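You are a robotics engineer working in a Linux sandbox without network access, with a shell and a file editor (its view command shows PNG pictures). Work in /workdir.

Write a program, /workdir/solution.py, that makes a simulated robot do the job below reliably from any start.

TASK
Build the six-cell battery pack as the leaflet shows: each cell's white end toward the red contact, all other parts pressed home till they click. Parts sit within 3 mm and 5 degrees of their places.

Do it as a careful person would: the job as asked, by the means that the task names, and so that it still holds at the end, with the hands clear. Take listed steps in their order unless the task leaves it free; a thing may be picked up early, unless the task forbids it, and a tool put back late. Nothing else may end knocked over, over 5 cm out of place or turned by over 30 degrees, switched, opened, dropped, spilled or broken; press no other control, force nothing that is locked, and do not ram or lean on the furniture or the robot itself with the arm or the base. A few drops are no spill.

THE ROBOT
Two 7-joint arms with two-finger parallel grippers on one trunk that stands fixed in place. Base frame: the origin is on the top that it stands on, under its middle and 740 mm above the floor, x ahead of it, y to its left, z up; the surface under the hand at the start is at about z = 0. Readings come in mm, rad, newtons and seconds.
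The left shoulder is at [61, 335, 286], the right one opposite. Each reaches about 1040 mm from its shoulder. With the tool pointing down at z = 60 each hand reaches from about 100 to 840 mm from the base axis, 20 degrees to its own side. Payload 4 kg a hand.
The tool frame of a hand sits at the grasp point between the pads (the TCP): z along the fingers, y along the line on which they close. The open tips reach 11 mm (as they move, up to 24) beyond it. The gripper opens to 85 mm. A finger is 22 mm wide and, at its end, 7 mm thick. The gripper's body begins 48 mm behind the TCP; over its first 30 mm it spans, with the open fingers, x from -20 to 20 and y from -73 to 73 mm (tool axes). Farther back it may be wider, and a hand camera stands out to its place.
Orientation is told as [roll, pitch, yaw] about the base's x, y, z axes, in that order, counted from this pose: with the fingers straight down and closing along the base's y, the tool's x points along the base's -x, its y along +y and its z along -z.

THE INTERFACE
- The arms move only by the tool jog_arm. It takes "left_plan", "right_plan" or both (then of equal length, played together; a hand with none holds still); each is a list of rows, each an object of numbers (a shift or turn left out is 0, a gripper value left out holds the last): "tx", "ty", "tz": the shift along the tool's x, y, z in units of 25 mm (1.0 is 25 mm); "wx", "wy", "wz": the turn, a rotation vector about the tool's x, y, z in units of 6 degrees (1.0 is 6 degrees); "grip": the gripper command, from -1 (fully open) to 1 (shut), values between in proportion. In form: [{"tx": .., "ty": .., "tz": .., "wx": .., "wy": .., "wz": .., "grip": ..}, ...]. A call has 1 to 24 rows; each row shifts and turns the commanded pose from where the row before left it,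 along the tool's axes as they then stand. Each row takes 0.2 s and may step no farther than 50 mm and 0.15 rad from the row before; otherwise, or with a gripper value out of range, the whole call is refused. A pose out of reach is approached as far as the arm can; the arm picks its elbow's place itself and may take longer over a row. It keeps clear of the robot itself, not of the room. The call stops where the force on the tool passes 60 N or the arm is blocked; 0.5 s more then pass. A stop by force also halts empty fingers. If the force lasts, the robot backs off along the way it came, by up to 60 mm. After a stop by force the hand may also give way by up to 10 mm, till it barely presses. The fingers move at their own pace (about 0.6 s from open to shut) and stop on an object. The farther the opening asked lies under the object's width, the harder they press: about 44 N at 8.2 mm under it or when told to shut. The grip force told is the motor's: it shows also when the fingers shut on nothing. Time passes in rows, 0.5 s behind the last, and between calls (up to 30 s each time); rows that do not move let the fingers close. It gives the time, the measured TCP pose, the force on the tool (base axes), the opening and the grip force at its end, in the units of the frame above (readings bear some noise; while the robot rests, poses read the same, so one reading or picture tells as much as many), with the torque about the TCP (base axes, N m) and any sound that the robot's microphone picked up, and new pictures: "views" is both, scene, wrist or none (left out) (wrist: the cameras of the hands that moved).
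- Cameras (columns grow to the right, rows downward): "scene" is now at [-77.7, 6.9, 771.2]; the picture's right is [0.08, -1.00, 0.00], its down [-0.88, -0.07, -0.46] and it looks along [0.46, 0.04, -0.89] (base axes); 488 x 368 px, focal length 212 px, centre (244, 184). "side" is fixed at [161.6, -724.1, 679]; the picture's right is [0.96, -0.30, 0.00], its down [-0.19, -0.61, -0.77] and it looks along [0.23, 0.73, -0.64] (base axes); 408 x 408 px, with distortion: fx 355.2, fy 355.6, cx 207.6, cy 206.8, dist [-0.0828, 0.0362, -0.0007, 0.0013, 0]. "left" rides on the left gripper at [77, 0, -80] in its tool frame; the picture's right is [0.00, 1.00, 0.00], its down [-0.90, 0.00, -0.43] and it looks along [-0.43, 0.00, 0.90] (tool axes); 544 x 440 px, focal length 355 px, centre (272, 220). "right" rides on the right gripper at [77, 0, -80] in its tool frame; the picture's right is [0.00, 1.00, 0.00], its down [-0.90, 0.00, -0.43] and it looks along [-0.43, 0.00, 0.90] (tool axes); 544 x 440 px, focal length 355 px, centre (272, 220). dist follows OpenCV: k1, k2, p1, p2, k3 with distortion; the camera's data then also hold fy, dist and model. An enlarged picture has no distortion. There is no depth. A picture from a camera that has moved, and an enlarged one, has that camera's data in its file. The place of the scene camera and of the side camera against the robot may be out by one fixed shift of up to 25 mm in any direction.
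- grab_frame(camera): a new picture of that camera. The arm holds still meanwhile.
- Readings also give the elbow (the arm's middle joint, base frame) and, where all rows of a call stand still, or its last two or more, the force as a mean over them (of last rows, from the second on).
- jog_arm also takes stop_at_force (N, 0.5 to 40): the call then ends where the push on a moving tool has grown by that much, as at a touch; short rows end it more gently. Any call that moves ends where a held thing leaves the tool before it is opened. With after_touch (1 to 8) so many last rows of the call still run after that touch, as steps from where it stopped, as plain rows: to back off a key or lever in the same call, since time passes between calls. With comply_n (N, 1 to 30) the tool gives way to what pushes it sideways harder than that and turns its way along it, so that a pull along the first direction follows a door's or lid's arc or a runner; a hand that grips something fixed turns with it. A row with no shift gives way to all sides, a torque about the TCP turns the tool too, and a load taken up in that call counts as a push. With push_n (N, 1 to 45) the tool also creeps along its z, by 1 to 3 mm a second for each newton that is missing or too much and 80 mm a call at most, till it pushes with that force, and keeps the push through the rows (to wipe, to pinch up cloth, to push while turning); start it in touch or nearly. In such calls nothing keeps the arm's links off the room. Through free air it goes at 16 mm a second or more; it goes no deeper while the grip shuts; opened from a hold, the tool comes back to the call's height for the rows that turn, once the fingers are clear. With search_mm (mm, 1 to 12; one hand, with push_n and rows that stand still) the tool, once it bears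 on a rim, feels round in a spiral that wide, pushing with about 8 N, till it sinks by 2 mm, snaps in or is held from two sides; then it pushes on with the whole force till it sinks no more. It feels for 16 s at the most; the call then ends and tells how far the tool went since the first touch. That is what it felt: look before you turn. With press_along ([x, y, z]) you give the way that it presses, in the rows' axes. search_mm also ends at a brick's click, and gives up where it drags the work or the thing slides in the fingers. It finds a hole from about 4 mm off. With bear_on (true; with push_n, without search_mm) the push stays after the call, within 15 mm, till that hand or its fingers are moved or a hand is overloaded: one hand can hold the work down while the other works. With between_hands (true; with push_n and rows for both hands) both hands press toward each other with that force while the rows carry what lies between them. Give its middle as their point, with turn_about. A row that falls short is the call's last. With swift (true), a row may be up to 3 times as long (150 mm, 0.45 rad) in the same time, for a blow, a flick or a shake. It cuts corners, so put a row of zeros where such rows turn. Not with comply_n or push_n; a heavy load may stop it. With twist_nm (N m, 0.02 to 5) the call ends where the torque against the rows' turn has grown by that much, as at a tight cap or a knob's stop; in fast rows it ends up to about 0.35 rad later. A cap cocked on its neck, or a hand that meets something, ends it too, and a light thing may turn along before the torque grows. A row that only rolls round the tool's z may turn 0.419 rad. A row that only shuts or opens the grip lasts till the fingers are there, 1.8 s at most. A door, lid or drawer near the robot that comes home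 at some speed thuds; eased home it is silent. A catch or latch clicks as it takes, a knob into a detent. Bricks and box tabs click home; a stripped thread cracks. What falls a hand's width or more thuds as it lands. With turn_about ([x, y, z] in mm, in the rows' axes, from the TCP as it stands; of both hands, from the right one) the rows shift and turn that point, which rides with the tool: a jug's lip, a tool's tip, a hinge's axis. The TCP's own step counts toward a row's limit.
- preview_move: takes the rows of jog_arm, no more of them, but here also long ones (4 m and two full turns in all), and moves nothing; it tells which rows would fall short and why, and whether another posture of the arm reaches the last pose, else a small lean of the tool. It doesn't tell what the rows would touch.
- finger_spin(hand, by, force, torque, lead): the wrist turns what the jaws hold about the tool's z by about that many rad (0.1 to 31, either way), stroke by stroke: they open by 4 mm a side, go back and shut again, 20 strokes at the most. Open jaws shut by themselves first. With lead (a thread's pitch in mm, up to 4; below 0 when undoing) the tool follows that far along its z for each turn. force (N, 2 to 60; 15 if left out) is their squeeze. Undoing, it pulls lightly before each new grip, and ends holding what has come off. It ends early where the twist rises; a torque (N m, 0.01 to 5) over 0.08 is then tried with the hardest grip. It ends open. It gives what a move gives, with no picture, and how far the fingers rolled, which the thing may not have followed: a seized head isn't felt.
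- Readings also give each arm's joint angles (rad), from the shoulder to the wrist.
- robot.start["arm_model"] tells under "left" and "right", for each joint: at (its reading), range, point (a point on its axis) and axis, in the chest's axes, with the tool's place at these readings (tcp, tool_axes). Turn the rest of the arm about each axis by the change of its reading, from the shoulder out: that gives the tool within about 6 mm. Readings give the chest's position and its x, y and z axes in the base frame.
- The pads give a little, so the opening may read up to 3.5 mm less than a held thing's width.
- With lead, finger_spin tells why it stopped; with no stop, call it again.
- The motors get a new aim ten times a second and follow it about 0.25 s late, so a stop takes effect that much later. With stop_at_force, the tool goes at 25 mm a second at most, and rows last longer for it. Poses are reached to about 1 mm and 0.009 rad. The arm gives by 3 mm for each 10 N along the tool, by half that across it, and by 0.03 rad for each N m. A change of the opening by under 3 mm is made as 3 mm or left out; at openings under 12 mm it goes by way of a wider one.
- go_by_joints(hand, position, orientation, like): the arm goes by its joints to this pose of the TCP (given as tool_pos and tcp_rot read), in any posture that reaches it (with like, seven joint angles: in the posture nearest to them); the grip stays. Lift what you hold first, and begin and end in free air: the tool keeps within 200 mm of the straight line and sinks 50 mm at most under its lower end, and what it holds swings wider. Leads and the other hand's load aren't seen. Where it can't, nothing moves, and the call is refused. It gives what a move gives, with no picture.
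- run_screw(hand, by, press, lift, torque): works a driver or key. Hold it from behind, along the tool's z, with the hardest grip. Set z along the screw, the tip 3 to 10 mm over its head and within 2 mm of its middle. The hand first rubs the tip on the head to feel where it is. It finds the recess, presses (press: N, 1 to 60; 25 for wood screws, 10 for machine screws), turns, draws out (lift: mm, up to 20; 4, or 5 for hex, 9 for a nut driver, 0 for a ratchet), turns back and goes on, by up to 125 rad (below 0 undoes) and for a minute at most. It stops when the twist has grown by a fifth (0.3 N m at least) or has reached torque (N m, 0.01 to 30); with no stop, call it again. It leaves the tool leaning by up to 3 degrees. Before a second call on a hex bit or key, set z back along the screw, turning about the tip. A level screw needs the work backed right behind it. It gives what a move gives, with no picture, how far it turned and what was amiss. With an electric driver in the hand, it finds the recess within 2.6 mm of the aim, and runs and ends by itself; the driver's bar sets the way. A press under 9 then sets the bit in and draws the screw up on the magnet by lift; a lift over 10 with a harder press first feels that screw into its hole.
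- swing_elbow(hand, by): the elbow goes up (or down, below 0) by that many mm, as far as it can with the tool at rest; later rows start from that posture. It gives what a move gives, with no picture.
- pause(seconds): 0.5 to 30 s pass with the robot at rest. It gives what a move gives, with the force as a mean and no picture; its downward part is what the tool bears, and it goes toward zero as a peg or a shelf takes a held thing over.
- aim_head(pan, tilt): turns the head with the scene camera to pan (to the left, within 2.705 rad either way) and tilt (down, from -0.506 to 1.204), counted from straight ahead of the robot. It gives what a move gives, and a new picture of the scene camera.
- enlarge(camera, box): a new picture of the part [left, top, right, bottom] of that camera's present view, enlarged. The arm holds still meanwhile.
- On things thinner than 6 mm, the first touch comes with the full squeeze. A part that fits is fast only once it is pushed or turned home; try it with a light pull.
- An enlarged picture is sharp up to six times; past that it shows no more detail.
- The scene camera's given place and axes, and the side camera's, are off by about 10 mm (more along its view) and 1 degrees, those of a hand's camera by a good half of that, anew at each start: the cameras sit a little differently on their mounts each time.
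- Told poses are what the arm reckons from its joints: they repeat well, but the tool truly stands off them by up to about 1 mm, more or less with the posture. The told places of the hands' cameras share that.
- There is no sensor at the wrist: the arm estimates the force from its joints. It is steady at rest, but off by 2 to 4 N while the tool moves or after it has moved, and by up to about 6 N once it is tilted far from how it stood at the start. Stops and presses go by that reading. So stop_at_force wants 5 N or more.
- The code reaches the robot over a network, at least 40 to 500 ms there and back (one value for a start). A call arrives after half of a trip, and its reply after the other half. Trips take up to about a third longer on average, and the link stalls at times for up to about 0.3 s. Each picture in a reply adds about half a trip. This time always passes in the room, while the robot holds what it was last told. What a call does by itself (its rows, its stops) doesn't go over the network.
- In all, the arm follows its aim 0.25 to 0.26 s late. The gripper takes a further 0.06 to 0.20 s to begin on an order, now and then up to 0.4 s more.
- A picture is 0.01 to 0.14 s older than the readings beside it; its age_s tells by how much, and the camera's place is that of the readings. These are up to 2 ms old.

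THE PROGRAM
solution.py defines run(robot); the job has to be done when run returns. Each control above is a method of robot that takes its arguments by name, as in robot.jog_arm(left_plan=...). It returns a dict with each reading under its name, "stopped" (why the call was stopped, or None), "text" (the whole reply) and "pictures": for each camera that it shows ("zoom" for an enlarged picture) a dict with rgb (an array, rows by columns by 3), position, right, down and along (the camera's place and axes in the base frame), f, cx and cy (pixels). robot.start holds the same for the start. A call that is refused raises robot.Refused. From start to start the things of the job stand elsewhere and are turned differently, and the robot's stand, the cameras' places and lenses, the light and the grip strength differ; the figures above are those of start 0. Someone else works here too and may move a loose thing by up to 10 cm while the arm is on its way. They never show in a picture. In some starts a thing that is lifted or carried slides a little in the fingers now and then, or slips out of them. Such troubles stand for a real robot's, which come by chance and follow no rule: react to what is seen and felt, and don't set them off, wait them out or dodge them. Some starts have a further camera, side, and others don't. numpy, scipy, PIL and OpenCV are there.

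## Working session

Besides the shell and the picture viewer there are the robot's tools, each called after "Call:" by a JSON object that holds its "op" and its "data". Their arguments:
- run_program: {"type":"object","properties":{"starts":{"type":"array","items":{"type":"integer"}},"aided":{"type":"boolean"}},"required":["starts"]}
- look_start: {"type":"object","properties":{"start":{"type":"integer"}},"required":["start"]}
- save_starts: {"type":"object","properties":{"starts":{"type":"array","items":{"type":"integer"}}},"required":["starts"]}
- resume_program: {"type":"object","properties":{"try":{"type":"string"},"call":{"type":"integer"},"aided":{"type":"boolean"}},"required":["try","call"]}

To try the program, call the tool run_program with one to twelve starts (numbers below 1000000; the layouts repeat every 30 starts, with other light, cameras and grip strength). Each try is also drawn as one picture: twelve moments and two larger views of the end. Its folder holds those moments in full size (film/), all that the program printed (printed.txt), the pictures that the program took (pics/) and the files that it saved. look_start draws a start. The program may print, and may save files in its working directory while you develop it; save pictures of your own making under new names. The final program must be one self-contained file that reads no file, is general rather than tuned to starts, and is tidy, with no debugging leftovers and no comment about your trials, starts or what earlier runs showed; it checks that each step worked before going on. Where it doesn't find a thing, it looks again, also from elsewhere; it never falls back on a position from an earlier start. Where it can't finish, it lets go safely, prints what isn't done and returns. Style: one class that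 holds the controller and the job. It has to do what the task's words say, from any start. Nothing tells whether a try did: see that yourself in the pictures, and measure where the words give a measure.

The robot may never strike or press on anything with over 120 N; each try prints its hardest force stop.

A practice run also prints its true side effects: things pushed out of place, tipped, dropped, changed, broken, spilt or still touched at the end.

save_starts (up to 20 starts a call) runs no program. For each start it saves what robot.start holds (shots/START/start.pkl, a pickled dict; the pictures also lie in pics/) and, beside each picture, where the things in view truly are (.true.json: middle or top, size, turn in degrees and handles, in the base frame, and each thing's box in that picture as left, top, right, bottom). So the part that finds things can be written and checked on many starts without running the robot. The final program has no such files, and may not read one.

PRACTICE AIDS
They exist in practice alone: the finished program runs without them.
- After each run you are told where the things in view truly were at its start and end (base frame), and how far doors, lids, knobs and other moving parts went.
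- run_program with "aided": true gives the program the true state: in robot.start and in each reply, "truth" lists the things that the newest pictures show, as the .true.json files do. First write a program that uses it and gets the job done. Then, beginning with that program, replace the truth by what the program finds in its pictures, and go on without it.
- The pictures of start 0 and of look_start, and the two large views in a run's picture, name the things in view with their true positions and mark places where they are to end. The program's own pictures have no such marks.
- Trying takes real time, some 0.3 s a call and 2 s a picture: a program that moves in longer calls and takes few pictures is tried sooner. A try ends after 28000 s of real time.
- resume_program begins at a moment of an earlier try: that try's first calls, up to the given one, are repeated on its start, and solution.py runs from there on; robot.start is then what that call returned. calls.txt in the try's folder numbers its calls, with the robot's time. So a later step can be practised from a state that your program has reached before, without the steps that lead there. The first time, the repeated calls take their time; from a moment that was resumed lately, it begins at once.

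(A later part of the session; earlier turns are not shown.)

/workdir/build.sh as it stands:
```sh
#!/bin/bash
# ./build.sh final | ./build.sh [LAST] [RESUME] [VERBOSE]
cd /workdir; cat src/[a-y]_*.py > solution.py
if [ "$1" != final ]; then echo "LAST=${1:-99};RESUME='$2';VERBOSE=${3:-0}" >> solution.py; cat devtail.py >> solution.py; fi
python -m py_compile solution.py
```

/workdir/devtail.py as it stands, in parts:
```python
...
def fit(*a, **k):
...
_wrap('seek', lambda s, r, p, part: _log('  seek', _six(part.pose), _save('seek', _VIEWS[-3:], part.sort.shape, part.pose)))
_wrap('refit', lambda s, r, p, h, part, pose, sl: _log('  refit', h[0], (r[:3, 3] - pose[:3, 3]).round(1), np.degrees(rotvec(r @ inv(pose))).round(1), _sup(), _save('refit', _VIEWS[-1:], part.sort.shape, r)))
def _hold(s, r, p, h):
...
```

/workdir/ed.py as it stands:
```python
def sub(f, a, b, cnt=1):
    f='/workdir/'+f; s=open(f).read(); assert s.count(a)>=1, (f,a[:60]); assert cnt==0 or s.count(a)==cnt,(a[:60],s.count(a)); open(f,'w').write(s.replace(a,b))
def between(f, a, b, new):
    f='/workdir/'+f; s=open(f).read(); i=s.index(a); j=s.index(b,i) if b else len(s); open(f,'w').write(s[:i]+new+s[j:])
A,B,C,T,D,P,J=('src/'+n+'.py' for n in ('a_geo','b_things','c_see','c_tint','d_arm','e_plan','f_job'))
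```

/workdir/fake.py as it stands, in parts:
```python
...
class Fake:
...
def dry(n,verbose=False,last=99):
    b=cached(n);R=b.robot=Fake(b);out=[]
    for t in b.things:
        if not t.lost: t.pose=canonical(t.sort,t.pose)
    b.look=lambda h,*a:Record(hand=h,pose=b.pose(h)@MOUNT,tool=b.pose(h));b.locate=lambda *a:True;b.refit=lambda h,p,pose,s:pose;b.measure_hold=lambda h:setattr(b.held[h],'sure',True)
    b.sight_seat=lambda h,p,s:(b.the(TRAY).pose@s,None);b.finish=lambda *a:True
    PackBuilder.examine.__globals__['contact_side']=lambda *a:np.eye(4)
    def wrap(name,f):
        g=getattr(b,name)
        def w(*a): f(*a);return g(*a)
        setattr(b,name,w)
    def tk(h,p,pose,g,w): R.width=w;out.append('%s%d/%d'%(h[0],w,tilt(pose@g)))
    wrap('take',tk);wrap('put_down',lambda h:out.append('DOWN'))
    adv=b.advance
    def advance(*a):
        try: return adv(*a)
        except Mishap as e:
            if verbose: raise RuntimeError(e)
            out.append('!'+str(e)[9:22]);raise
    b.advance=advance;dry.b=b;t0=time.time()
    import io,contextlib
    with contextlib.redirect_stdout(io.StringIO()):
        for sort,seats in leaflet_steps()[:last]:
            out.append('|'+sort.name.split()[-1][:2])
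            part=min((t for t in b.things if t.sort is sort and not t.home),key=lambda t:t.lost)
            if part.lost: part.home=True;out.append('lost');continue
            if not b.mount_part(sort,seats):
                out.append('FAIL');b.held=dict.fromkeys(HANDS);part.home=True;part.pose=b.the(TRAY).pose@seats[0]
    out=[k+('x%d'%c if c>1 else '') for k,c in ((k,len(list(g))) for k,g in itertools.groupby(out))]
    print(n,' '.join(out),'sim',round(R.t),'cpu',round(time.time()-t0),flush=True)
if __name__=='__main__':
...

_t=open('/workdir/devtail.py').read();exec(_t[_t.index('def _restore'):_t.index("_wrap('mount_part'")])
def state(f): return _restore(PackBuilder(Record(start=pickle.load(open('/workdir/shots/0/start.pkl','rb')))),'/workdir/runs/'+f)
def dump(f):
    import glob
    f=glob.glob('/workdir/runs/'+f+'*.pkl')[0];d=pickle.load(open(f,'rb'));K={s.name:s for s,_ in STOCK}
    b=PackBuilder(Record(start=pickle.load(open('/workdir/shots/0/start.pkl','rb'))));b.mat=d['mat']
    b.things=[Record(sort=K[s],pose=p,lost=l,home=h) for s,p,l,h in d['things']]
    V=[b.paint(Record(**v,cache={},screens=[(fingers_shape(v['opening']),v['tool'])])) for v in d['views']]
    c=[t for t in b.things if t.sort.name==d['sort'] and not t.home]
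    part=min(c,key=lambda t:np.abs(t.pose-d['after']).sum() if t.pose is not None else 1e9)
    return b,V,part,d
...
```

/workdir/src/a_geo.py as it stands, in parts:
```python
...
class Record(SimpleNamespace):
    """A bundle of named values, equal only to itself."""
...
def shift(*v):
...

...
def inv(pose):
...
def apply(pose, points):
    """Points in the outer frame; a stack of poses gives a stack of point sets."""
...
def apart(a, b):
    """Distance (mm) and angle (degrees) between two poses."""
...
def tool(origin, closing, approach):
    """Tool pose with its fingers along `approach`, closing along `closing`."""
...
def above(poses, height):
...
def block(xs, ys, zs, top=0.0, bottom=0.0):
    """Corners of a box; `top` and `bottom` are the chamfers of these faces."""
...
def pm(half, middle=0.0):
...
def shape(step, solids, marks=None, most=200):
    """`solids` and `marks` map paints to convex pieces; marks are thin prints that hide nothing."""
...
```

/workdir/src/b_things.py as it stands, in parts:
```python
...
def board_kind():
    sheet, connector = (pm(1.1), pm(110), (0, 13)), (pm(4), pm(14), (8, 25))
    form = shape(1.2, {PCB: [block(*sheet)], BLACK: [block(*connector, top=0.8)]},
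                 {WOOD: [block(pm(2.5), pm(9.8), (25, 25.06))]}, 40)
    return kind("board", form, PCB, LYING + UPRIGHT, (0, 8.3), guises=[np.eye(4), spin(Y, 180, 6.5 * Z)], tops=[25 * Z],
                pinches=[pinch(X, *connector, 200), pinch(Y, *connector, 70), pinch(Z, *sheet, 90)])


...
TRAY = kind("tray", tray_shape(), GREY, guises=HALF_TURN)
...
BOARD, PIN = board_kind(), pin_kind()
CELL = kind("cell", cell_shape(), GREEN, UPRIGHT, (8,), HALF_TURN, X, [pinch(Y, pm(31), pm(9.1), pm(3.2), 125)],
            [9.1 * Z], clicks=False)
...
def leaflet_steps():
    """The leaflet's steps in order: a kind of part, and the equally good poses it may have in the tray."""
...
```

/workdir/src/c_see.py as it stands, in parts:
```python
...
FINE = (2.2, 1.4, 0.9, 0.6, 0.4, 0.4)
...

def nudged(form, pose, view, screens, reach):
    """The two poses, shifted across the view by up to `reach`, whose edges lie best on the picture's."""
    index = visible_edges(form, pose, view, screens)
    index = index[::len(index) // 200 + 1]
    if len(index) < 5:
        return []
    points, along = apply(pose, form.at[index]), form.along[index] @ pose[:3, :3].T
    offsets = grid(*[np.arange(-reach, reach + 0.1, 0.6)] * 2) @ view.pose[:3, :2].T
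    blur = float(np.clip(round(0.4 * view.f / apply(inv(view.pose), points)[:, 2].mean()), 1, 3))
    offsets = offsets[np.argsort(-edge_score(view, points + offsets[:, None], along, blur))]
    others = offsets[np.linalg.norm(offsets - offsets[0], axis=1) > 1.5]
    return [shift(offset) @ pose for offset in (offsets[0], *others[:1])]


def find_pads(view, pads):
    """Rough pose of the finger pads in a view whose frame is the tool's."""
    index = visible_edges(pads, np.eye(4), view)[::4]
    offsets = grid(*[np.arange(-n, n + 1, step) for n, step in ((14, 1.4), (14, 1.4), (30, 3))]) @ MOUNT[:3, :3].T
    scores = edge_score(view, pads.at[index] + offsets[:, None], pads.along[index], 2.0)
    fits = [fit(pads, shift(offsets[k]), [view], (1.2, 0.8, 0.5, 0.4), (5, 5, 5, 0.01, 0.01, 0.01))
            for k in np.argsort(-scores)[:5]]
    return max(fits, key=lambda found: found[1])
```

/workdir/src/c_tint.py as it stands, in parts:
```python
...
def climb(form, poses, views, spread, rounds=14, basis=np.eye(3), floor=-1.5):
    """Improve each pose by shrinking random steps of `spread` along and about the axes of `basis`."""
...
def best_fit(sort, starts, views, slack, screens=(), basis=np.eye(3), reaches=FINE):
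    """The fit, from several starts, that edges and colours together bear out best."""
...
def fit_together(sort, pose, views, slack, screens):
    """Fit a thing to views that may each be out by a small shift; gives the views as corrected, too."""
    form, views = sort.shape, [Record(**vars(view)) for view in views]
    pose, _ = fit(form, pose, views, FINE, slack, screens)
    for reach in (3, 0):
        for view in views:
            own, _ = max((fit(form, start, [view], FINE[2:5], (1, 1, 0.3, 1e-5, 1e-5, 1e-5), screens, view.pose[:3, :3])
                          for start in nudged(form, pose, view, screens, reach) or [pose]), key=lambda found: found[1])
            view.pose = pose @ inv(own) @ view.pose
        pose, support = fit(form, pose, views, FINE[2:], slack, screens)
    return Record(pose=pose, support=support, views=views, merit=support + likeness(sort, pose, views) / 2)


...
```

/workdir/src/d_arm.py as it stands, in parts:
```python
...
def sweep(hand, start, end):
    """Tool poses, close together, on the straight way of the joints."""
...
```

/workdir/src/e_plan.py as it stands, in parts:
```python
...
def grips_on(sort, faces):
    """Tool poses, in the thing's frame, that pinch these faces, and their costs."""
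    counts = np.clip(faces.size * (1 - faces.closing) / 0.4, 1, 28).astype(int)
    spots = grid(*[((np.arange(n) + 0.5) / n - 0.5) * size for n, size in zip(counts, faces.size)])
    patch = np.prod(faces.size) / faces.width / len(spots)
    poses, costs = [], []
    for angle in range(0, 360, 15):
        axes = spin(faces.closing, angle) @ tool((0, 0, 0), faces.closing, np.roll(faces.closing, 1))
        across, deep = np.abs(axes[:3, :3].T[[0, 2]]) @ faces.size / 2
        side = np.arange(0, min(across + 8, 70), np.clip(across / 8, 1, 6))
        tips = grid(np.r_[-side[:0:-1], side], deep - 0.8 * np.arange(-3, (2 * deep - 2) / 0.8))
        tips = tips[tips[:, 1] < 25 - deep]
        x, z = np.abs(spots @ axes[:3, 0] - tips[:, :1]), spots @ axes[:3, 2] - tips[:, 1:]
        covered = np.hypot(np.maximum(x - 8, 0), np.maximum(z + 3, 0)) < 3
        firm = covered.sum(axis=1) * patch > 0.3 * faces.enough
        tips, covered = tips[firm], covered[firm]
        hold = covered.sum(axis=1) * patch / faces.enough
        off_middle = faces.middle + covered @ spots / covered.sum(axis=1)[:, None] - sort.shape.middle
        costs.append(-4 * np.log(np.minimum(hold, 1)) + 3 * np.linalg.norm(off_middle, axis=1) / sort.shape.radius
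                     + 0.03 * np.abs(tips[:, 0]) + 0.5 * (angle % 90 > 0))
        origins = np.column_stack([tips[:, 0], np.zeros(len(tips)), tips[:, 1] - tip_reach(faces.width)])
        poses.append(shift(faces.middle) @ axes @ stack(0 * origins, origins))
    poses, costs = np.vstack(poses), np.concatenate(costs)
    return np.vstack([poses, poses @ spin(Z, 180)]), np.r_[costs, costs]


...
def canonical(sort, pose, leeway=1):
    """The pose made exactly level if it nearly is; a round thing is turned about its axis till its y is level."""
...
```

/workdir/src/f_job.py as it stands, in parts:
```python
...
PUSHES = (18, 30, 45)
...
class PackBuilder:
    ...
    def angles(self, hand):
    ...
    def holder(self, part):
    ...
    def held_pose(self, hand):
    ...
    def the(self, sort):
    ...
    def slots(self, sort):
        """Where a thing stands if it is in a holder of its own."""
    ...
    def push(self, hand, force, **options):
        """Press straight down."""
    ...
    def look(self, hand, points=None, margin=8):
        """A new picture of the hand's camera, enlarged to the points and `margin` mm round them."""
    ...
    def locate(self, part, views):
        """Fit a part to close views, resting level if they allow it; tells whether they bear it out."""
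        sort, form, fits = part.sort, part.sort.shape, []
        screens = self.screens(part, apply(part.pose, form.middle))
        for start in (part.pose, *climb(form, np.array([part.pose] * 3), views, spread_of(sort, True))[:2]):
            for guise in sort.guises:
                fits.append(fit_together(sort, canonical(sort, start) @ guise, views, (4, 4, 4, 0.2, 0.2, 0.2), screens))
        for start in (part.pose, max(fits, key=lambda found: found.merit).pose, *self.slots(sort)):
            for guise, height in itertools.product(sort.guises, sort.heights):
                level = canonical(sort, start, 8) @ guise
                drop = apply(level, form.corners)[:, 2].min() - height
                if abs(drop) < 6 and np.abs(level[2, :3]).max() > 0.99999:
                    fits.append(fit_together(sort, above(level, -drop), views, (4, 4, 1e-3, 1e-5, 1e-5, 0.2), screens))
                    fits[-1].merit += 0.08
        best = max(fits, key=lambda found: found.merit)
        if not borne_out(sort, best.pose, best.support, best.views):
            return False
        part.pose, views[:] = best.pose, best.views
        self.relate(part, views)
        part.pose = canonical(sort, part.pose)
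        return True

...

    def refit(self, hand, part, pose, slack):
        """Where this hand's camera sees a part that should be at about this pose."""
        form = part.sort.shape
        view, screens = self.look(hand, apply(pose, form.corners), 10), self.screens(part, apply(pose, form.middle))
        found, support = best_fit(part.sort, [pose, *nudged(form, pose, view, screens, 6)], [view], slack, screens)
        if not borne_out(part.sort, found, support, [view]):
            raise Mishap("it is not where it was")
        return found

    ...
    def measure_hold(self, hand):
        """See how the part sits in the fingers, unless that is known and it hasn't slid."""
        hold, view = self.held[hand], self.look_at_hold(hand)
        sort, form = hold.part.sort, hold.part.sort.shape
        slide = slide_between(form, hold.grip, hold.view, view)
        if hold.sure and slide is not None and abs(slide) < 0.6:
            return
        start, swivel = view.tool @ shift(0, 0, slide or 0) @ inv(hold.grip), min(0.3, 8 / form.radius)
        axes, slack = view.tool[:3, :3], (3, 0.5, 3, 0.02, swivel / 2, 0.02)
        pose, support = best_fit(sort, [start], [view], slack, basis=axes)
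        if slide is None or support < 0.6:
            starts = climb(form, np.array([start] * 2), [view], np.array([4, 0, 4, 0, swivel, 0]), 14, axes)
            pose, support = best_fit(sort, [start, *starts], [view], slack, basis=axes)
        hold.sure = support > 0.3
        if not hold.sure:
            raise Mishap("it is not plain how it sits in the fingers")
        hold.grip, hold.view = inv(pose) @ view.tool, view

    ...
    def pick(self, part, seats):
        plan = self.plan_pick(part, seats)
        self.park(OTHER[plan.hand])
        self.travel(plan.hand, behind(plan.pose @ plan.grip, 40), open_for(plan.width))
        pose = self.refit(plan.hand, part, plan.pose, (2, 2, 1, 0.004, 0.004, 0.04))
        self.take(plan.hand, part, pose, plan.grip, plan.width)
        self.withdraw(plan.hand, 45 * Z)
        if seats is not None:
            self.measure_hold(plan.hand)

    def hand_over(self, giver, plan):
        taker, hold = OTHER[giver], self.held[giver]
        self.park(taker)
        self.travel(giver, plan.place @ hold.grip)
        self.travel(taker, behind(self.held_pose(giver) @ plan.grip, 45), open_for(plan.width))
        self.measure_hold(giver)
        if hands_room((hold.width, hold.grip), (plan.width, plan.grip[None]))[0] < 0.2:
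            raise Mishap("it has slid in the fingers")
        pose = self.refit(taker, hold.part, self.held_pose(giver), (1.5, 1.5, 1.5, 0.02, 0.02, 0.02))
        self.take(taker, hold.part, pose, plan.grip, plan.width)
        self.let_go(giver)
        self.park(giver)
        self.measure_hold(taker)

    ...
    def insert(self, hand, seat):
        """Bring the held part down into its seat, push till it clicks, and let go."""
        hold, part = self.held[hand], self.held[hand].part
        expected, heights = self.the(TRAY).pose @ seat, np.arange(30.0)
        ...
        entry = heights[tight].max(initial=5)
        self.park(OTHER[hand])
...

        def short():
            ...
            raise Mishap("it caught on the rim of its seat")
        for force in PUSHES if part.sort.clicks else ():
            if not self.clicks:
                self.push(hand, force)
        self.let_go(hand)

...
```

```bash
cd /workdir && python - <<'EOF'
from ed import *
sub(B,'block(*connector, top=0.8)','block(*connector, top=1.2)')
sub(B,'block(pm(2.5), pm(9.8), (25, 25.06))','block(pm(2.2), pm(9.5), (25, 25.3))')
sub(B,'pm(9.1), pm(3.2), 125)','pm(9.1), pm(3.2), 95)')
sub(P,'''        x, z = np.abs(spots @ axes[:3, 0] - tips[:, :1]), spots @ axes[:3, 2] - tips[:, 1:]
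        covered = np.hypot(np.maximum(x - 8, 0), np.maximum(z + 3, 0)) < 3
        firm = covered.sum(axis=1) * patch > 0.3 * faces.enough
''','''        covered = True
        for points in [spots] if sort.axis is None else [spots, spots * (2 * sort.axis - 1)]:
            x, z = np.abs(points @ axes[:3, 0] - tips[:, :1]), points @ axes[:3, 2] - tips[:, 1:]
            covered &= np.hypot(np.maximum(x - 8, 0), np.maximum(z + 3, 0)) < 3
        firm = covered.sum(axis=1) * patch > 0.4 * faces.enough
''')
sub(P,'''    """Tool poses, in the thing's frame, that pinch these faces, and their costs."""''','''    """Tool poses, in the thing's frame, that pinch these faces, and their costs. On a round thing only that
    counts which the pads cover on both sides of its axis."""''')
sub(J,'''        for force in PUSHES if part.sort.clicks else ():
            if not self.clicks:
                self.push(hand, force)
''','''        if part.sort.clicks and not self.clicks:
            self.push(hand, PUSHES[0])
''')
sub(C,'def find_pads','''def line_of_sight(view, point):
    """Axes with z from the camera to the point and y across the picture."""
    return tool(point, view.pose[:3, 0], point - view.pose[:3, 3])[:3, :3]


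def find_pads''')
sub(J,'''    def refit(self, hand, part, pose, slack):
        """Where this hand's camera sees a part that should be at about this pose."""
        form = part.sort.shape
        view, screens = self.look(hand, apply(pose, form.corners), 10), self.screens(part, apply(pose, form.middle))
        found, support = best_fit(part.sort, [pose, *nudged(form, pose, view, screens, 6)], [view], slack, screens)
''','''    def refit(self, hand, part, pose):
        """Where this hand's camera sees a part that should be at about this pose. One picture says little of
        depth: that comes from the level that the part lies on, or from the hand that holds it."""
        form, middle = part.sort.shape, apply(pose, part.sort.shape.middle)
        view, screens = self.look(hand, apply(pose, form.corners), 10), self.screens(part, middle)
        basis, turns = ((line_of_sight(view, middle), (0.02, 0.02, 0.02)) if self.holder(part) else
                        (np.eye(3), (0.004, 0.004, 0.04)))
        starts = [pose] + [shift(level_with(start, pose, view, basis[:, 2])) @ start
                           for start in nudged(form, pose, view, screens, 6)]
        found, support = best_fit(part.sort, starts, [view], (2, 2, 0.15, *turns), screens, basis)
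''')
sub(J,'''        starts = [pose] + [shift(level_with(start, pose, view, basis[:, 2])) @ start
                           for start in nudged(form, pose, view, screens, 6)]
''','''        starts = [pose, *nudged(form, pose, view, screens, 6, basis)]
''')
sub(C,'''def nudged(form, pose, view, screens, reach):
    """The two poses, shifted across the view by up to `reach`, whose edges lie best on the picture's."""''','''def nudged(form, pose, view, screens, reach, basis=np.eye(3)):
    """The two poses, shifted along the x and y of `basis` by up to `reach`, whose edges lie best on the picture's."""''')
sub(C,"@ view.pose[:3, :2].T","@ basis[:, :2].T")
sub(T,'''            own, _ = max((fit(form, start, [view], FINE[2:5], (1, 1, 0.3, 1e-5, 1e-5, 1e-5), screens, view.pose[:3, :3])
                          for start in nudged(form, pose, view, screens, reach) or [pose]), key=lambda found: found[1])''','''            basis = line_of_sight(view, apply(pose, form.middle))
            own, _ = max((fit(form, start, [view], FINE[2:5], (1, 1, 0.3, 1e-5, 1e-5, 1e-5), screens, basis)
                          for start in nudged(form, pose, view, screens, reach, basis) or [pose]), key=lambda found: found[1])''')
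sub(J,'self.refit(plan.hand, part, plan.pose, (2, 2, 1, 0.004, 0.004, 0.04))','self.refit(plan.hand, part, plan.pose)')
sub(J,'self.refit(taker, hold.part, self.held_pose(giver), (1.5, 1.5, 1.5, 0.02, 0.02, 0.02))','self.refit(taker, hold.part, self.held_pose(giver))')
sub(J,'''        axes, slack = view.tool[:3, :3], (3, 0.5, 3, 0.02, swivel / 2, 0.02)
        pose, support = best_fit(sort, [start], [view], slack, basis=axes)
        if slide is None or support < 0.6:
            starts = climb(form, np.array([start] * 2), [view], np.array([4, 0, 4, 0, swivel, 0]), 14, axes)
''','''        axes = line_of_sight(view, apply(start, form.middle))
        slack = 3, 0.5, 0.1 + (3 if slide is None else abs(slide) / 4), 0.02, swivel / 2, 0.02
        pose, support = best_fit(sort, [start], [view], slack, basis=axes)
        if slide is None or support < 0.5:
            starts = climb(form, np.array([start] * 2), [view], np.array([4, 0, slack[2], 0, swivel, 0]), 14, axes)
''')
sub(J,'''        for start in (part.pose, max(fits, key=lambda found: found.merit).pose, *self.slots(sort)):
            for guise, height in itertools.product(sort.guises, sort.heights):
                level = canonical(sort, start, 8) @ guise
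                drop = apply(level, form.corners)[:, 2].min() - height
                if abs(drop) < 6 and np.abs(level[2, :3]).max() > 0.99999:
                    fits.append(fit_together(sort, above(level, -drop), views, (4, 4, 1e-3, 1e-5, 1e-5, 0.2), screens))
                    fits[-1].merit += 0.08
''','''        resting = [(pose, 1e-3) for pose in self.slots(sort)] + [(above(self.the(TRAY).pose @ part.seat, 2), 3)]
        for start in (part.pose, max(fits, key=lambda found: found.merit).pose):
            for guise, height in itertools.product(sort.guises, sort.heights):
                level = canonical(sort, start, 8) @ guise
                drop = apply(level, form.corners)[:, 2].min() - height
                if abs(drop) < 6 and np.abs(level[2, :3]).max() > 0.99999:
                    resting.append((above(level, -drop), 1e-3))
        for pose, play in resting:
            if apart(pose, part.pose)[0] < 30:
                fits.append(fit_together(sort, pose, views, (4, 4, play, 1e-5, 1e-5, 0.2), screens))
                fits[-1].merit += 0.08
''')
sub('devtail.py',"lambda s, r, p, h, part, pose, sl:","lambda s, r, p, h, part, pose:")
sub('fake.py',"b.refit=lambda h,p,pose,s:pose","b.refit=lambda h,p,pose:pose")
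sub('fake.py',"b.things=[Record(sort=K[s],pose=p,lost=l,home=h) for s,p,l,h in d['things']]","b.things=[Record(sort=K[s],pose=p,lost=l,home=h,seat=next((q[0] for k,q in leaflet_steps() if k.name==s),None)) for s,p,l,h in d['things']]")
sub('fake.py',"    adv=b.advance\n","""    H=[]
    def hp(h,q,*a):
        if b.held[h]: H.append(apply(sweep(h,b.angles(h),q)@inv(b.held[h].grip),b.held[h].part.sort.shape.middle[None])[:,0,2])
    wrap('hop',hp)
    adv=b.advance
""")
sub('fake.py',"'sim',round(R.t),","'heights',np.percentile(np.concatenate(H),(50,75,90,100)).round(),len(np.concatenate(H)),'sim',round(R.t),")
EOF
./build.sh final; (python fake.py 3 5 > /tmp/f1.txt &  python fake.py 9 16 > /tmp/f2.txt; wait; cat /tmp/f1.txt /tmp/f2.txt); python t_loc.py 022_start14/o08
```

```text
3 |br r52/5 l5/45 |br r19/0 l52/45 |br r52/2 l5/37 |br l52/4 r5/44 |ce l18/0 |ce l18/15 |ce l18/0 |ce l18/15 |ce l18/0 |ce l18/0 |bo l28/5 r8/37 |sw l19/7 r19/44 |fu r19/4 l19/44 |li r60/0 |pi r5/14 l13/45 |pi r5/5 l13/52 heights [ 89. 111. 144. 326.] 1873 sim 1007 cpu 39
5 |br r19/4 l52/45 |br r52/0 l5/45 |br l52/10 r5/44 |br r52/5 l5/29 |ce l18/0 |ce r18/0 |ce l18/14 |ce l18/0 |ce r18/0 |ce r18/0 |bo !no room to grx14 FAIL |sw r19/6 l19/67 |fu r19/3 DOWN r19/0 l19/45 |li l60/0 |pi r5/11 l13/29 |pi l5/2 r13/67 heights [112. 177. 276. 470.] 2013 sim 1163 cpu 51
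9 |br l19/3 r52/45 |br l19/4 r52/45 |br r52/2 l5/52 |br l52/7 r5/30 |ce l18/0 |ce l18/0 |ce l18/0 |ce l18/0 |ce l18/0 |ce l18/0 |bo r28/0 |sw r19/13 l19/45 |fu r19/15 l19/44 |li r60/0 |pi r5/2 l13/37 |pi l5/0 r13/37 heights [ 91. 117. 149. 383.] 1836 sim 953 cpu 47
16 |br r52/0 l5/45 |br l19/12 r52/45 |br l52/6 r5/44 |br r52/0 l5/45 |ce r18/0 |ce r18/0 |ce r18/0 |ce r18/0 |ce r18/0 |ce r18/15 |bo !no room to grx14 FAIL |sw r19/0 l19/29 |fu l19/0 DOWN r19/0 l19/45 |li l60/0 |pi l5/8 r13/30 |pi l5/10 r13/44 heights [ 92. 124. 185. 409.] 1761 sim 1106 cpu 51
022_start14/o080_10boa True [421.2 113.1  33.9] vs old [-1.4 -1.2 13.1] lean 0 180 like 0.31 sup 0.68 2.2
022_start14/o082_10boa True [420.  112.4  31.7] vs old [-2.1 -2.1 11.5] lean 0 180 like 0.35 sup 0.70 1.9
022_start14/o084_10boa True [422.1 114.1  32.2] vs old [ 0.1  0.3 11.4] lean 0 180 like 0.30 sup 0.63 2.2
022_start14/o086_10boa True [421.9 112.4  31.7] vs old [-0.2 -1.7 11.5] lean 2 178 like 0.31 sup 0.76 2.3
022_start14/o088_10boa True [419.9 114.6  32. ] vs old [-1.1  0.   1.1] lean 0 180 like 0.34 sup 0.77 2.2
```

```bash
cd /workdir && ls && wc -l src/*.py solution.py && cat build.sh && cat show.sh
```

```text
__pycache__
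build.sh
data.py
dev.py
devtail.py
ed.py
exp.py
fake.py
kin.py
lib0.py
meas.py
mont.py
offline.py
pics
runs
shots
show.sh
solution.py
src
start0
t_loc.py
v
   249 src/a_geo.py
   195 src/b_things.py
   174 src/c_see.py
   275 src/c_tint.py
    82 src/d_arm.py
   135 src/e_plan.py
   806 src/f_job.py
  1916 solution.py
  3832 total
#!/bin/bash
# ./build.sh final | ./build.sh [LAST] [RESUME] [VERBOSE]
cd /workdir; cat src/[a-y]_*.py > solution.py
if [ "$1" != final ]; then echo "LAST=${1:-99};RESUME='$2';VERBOSE=${3:-0}" >> solution.py; cat devtail.py >> solution.py; fi
python -m py_compile solution.py
#!/bin/bash
# show.sh RUN [from-part] [to-part]
sed -n "/PART ${2:-0} /,/PART ${3:-99} /p" /workdir/runs/$1/log.txt | cut -c1-6,12-165 | sed 's/  */ /g; s/\[ /[/g; s/ \]/]/g; s/_[0-9][0-9][a-z]*_[a-zA-Z_]*$//'
```

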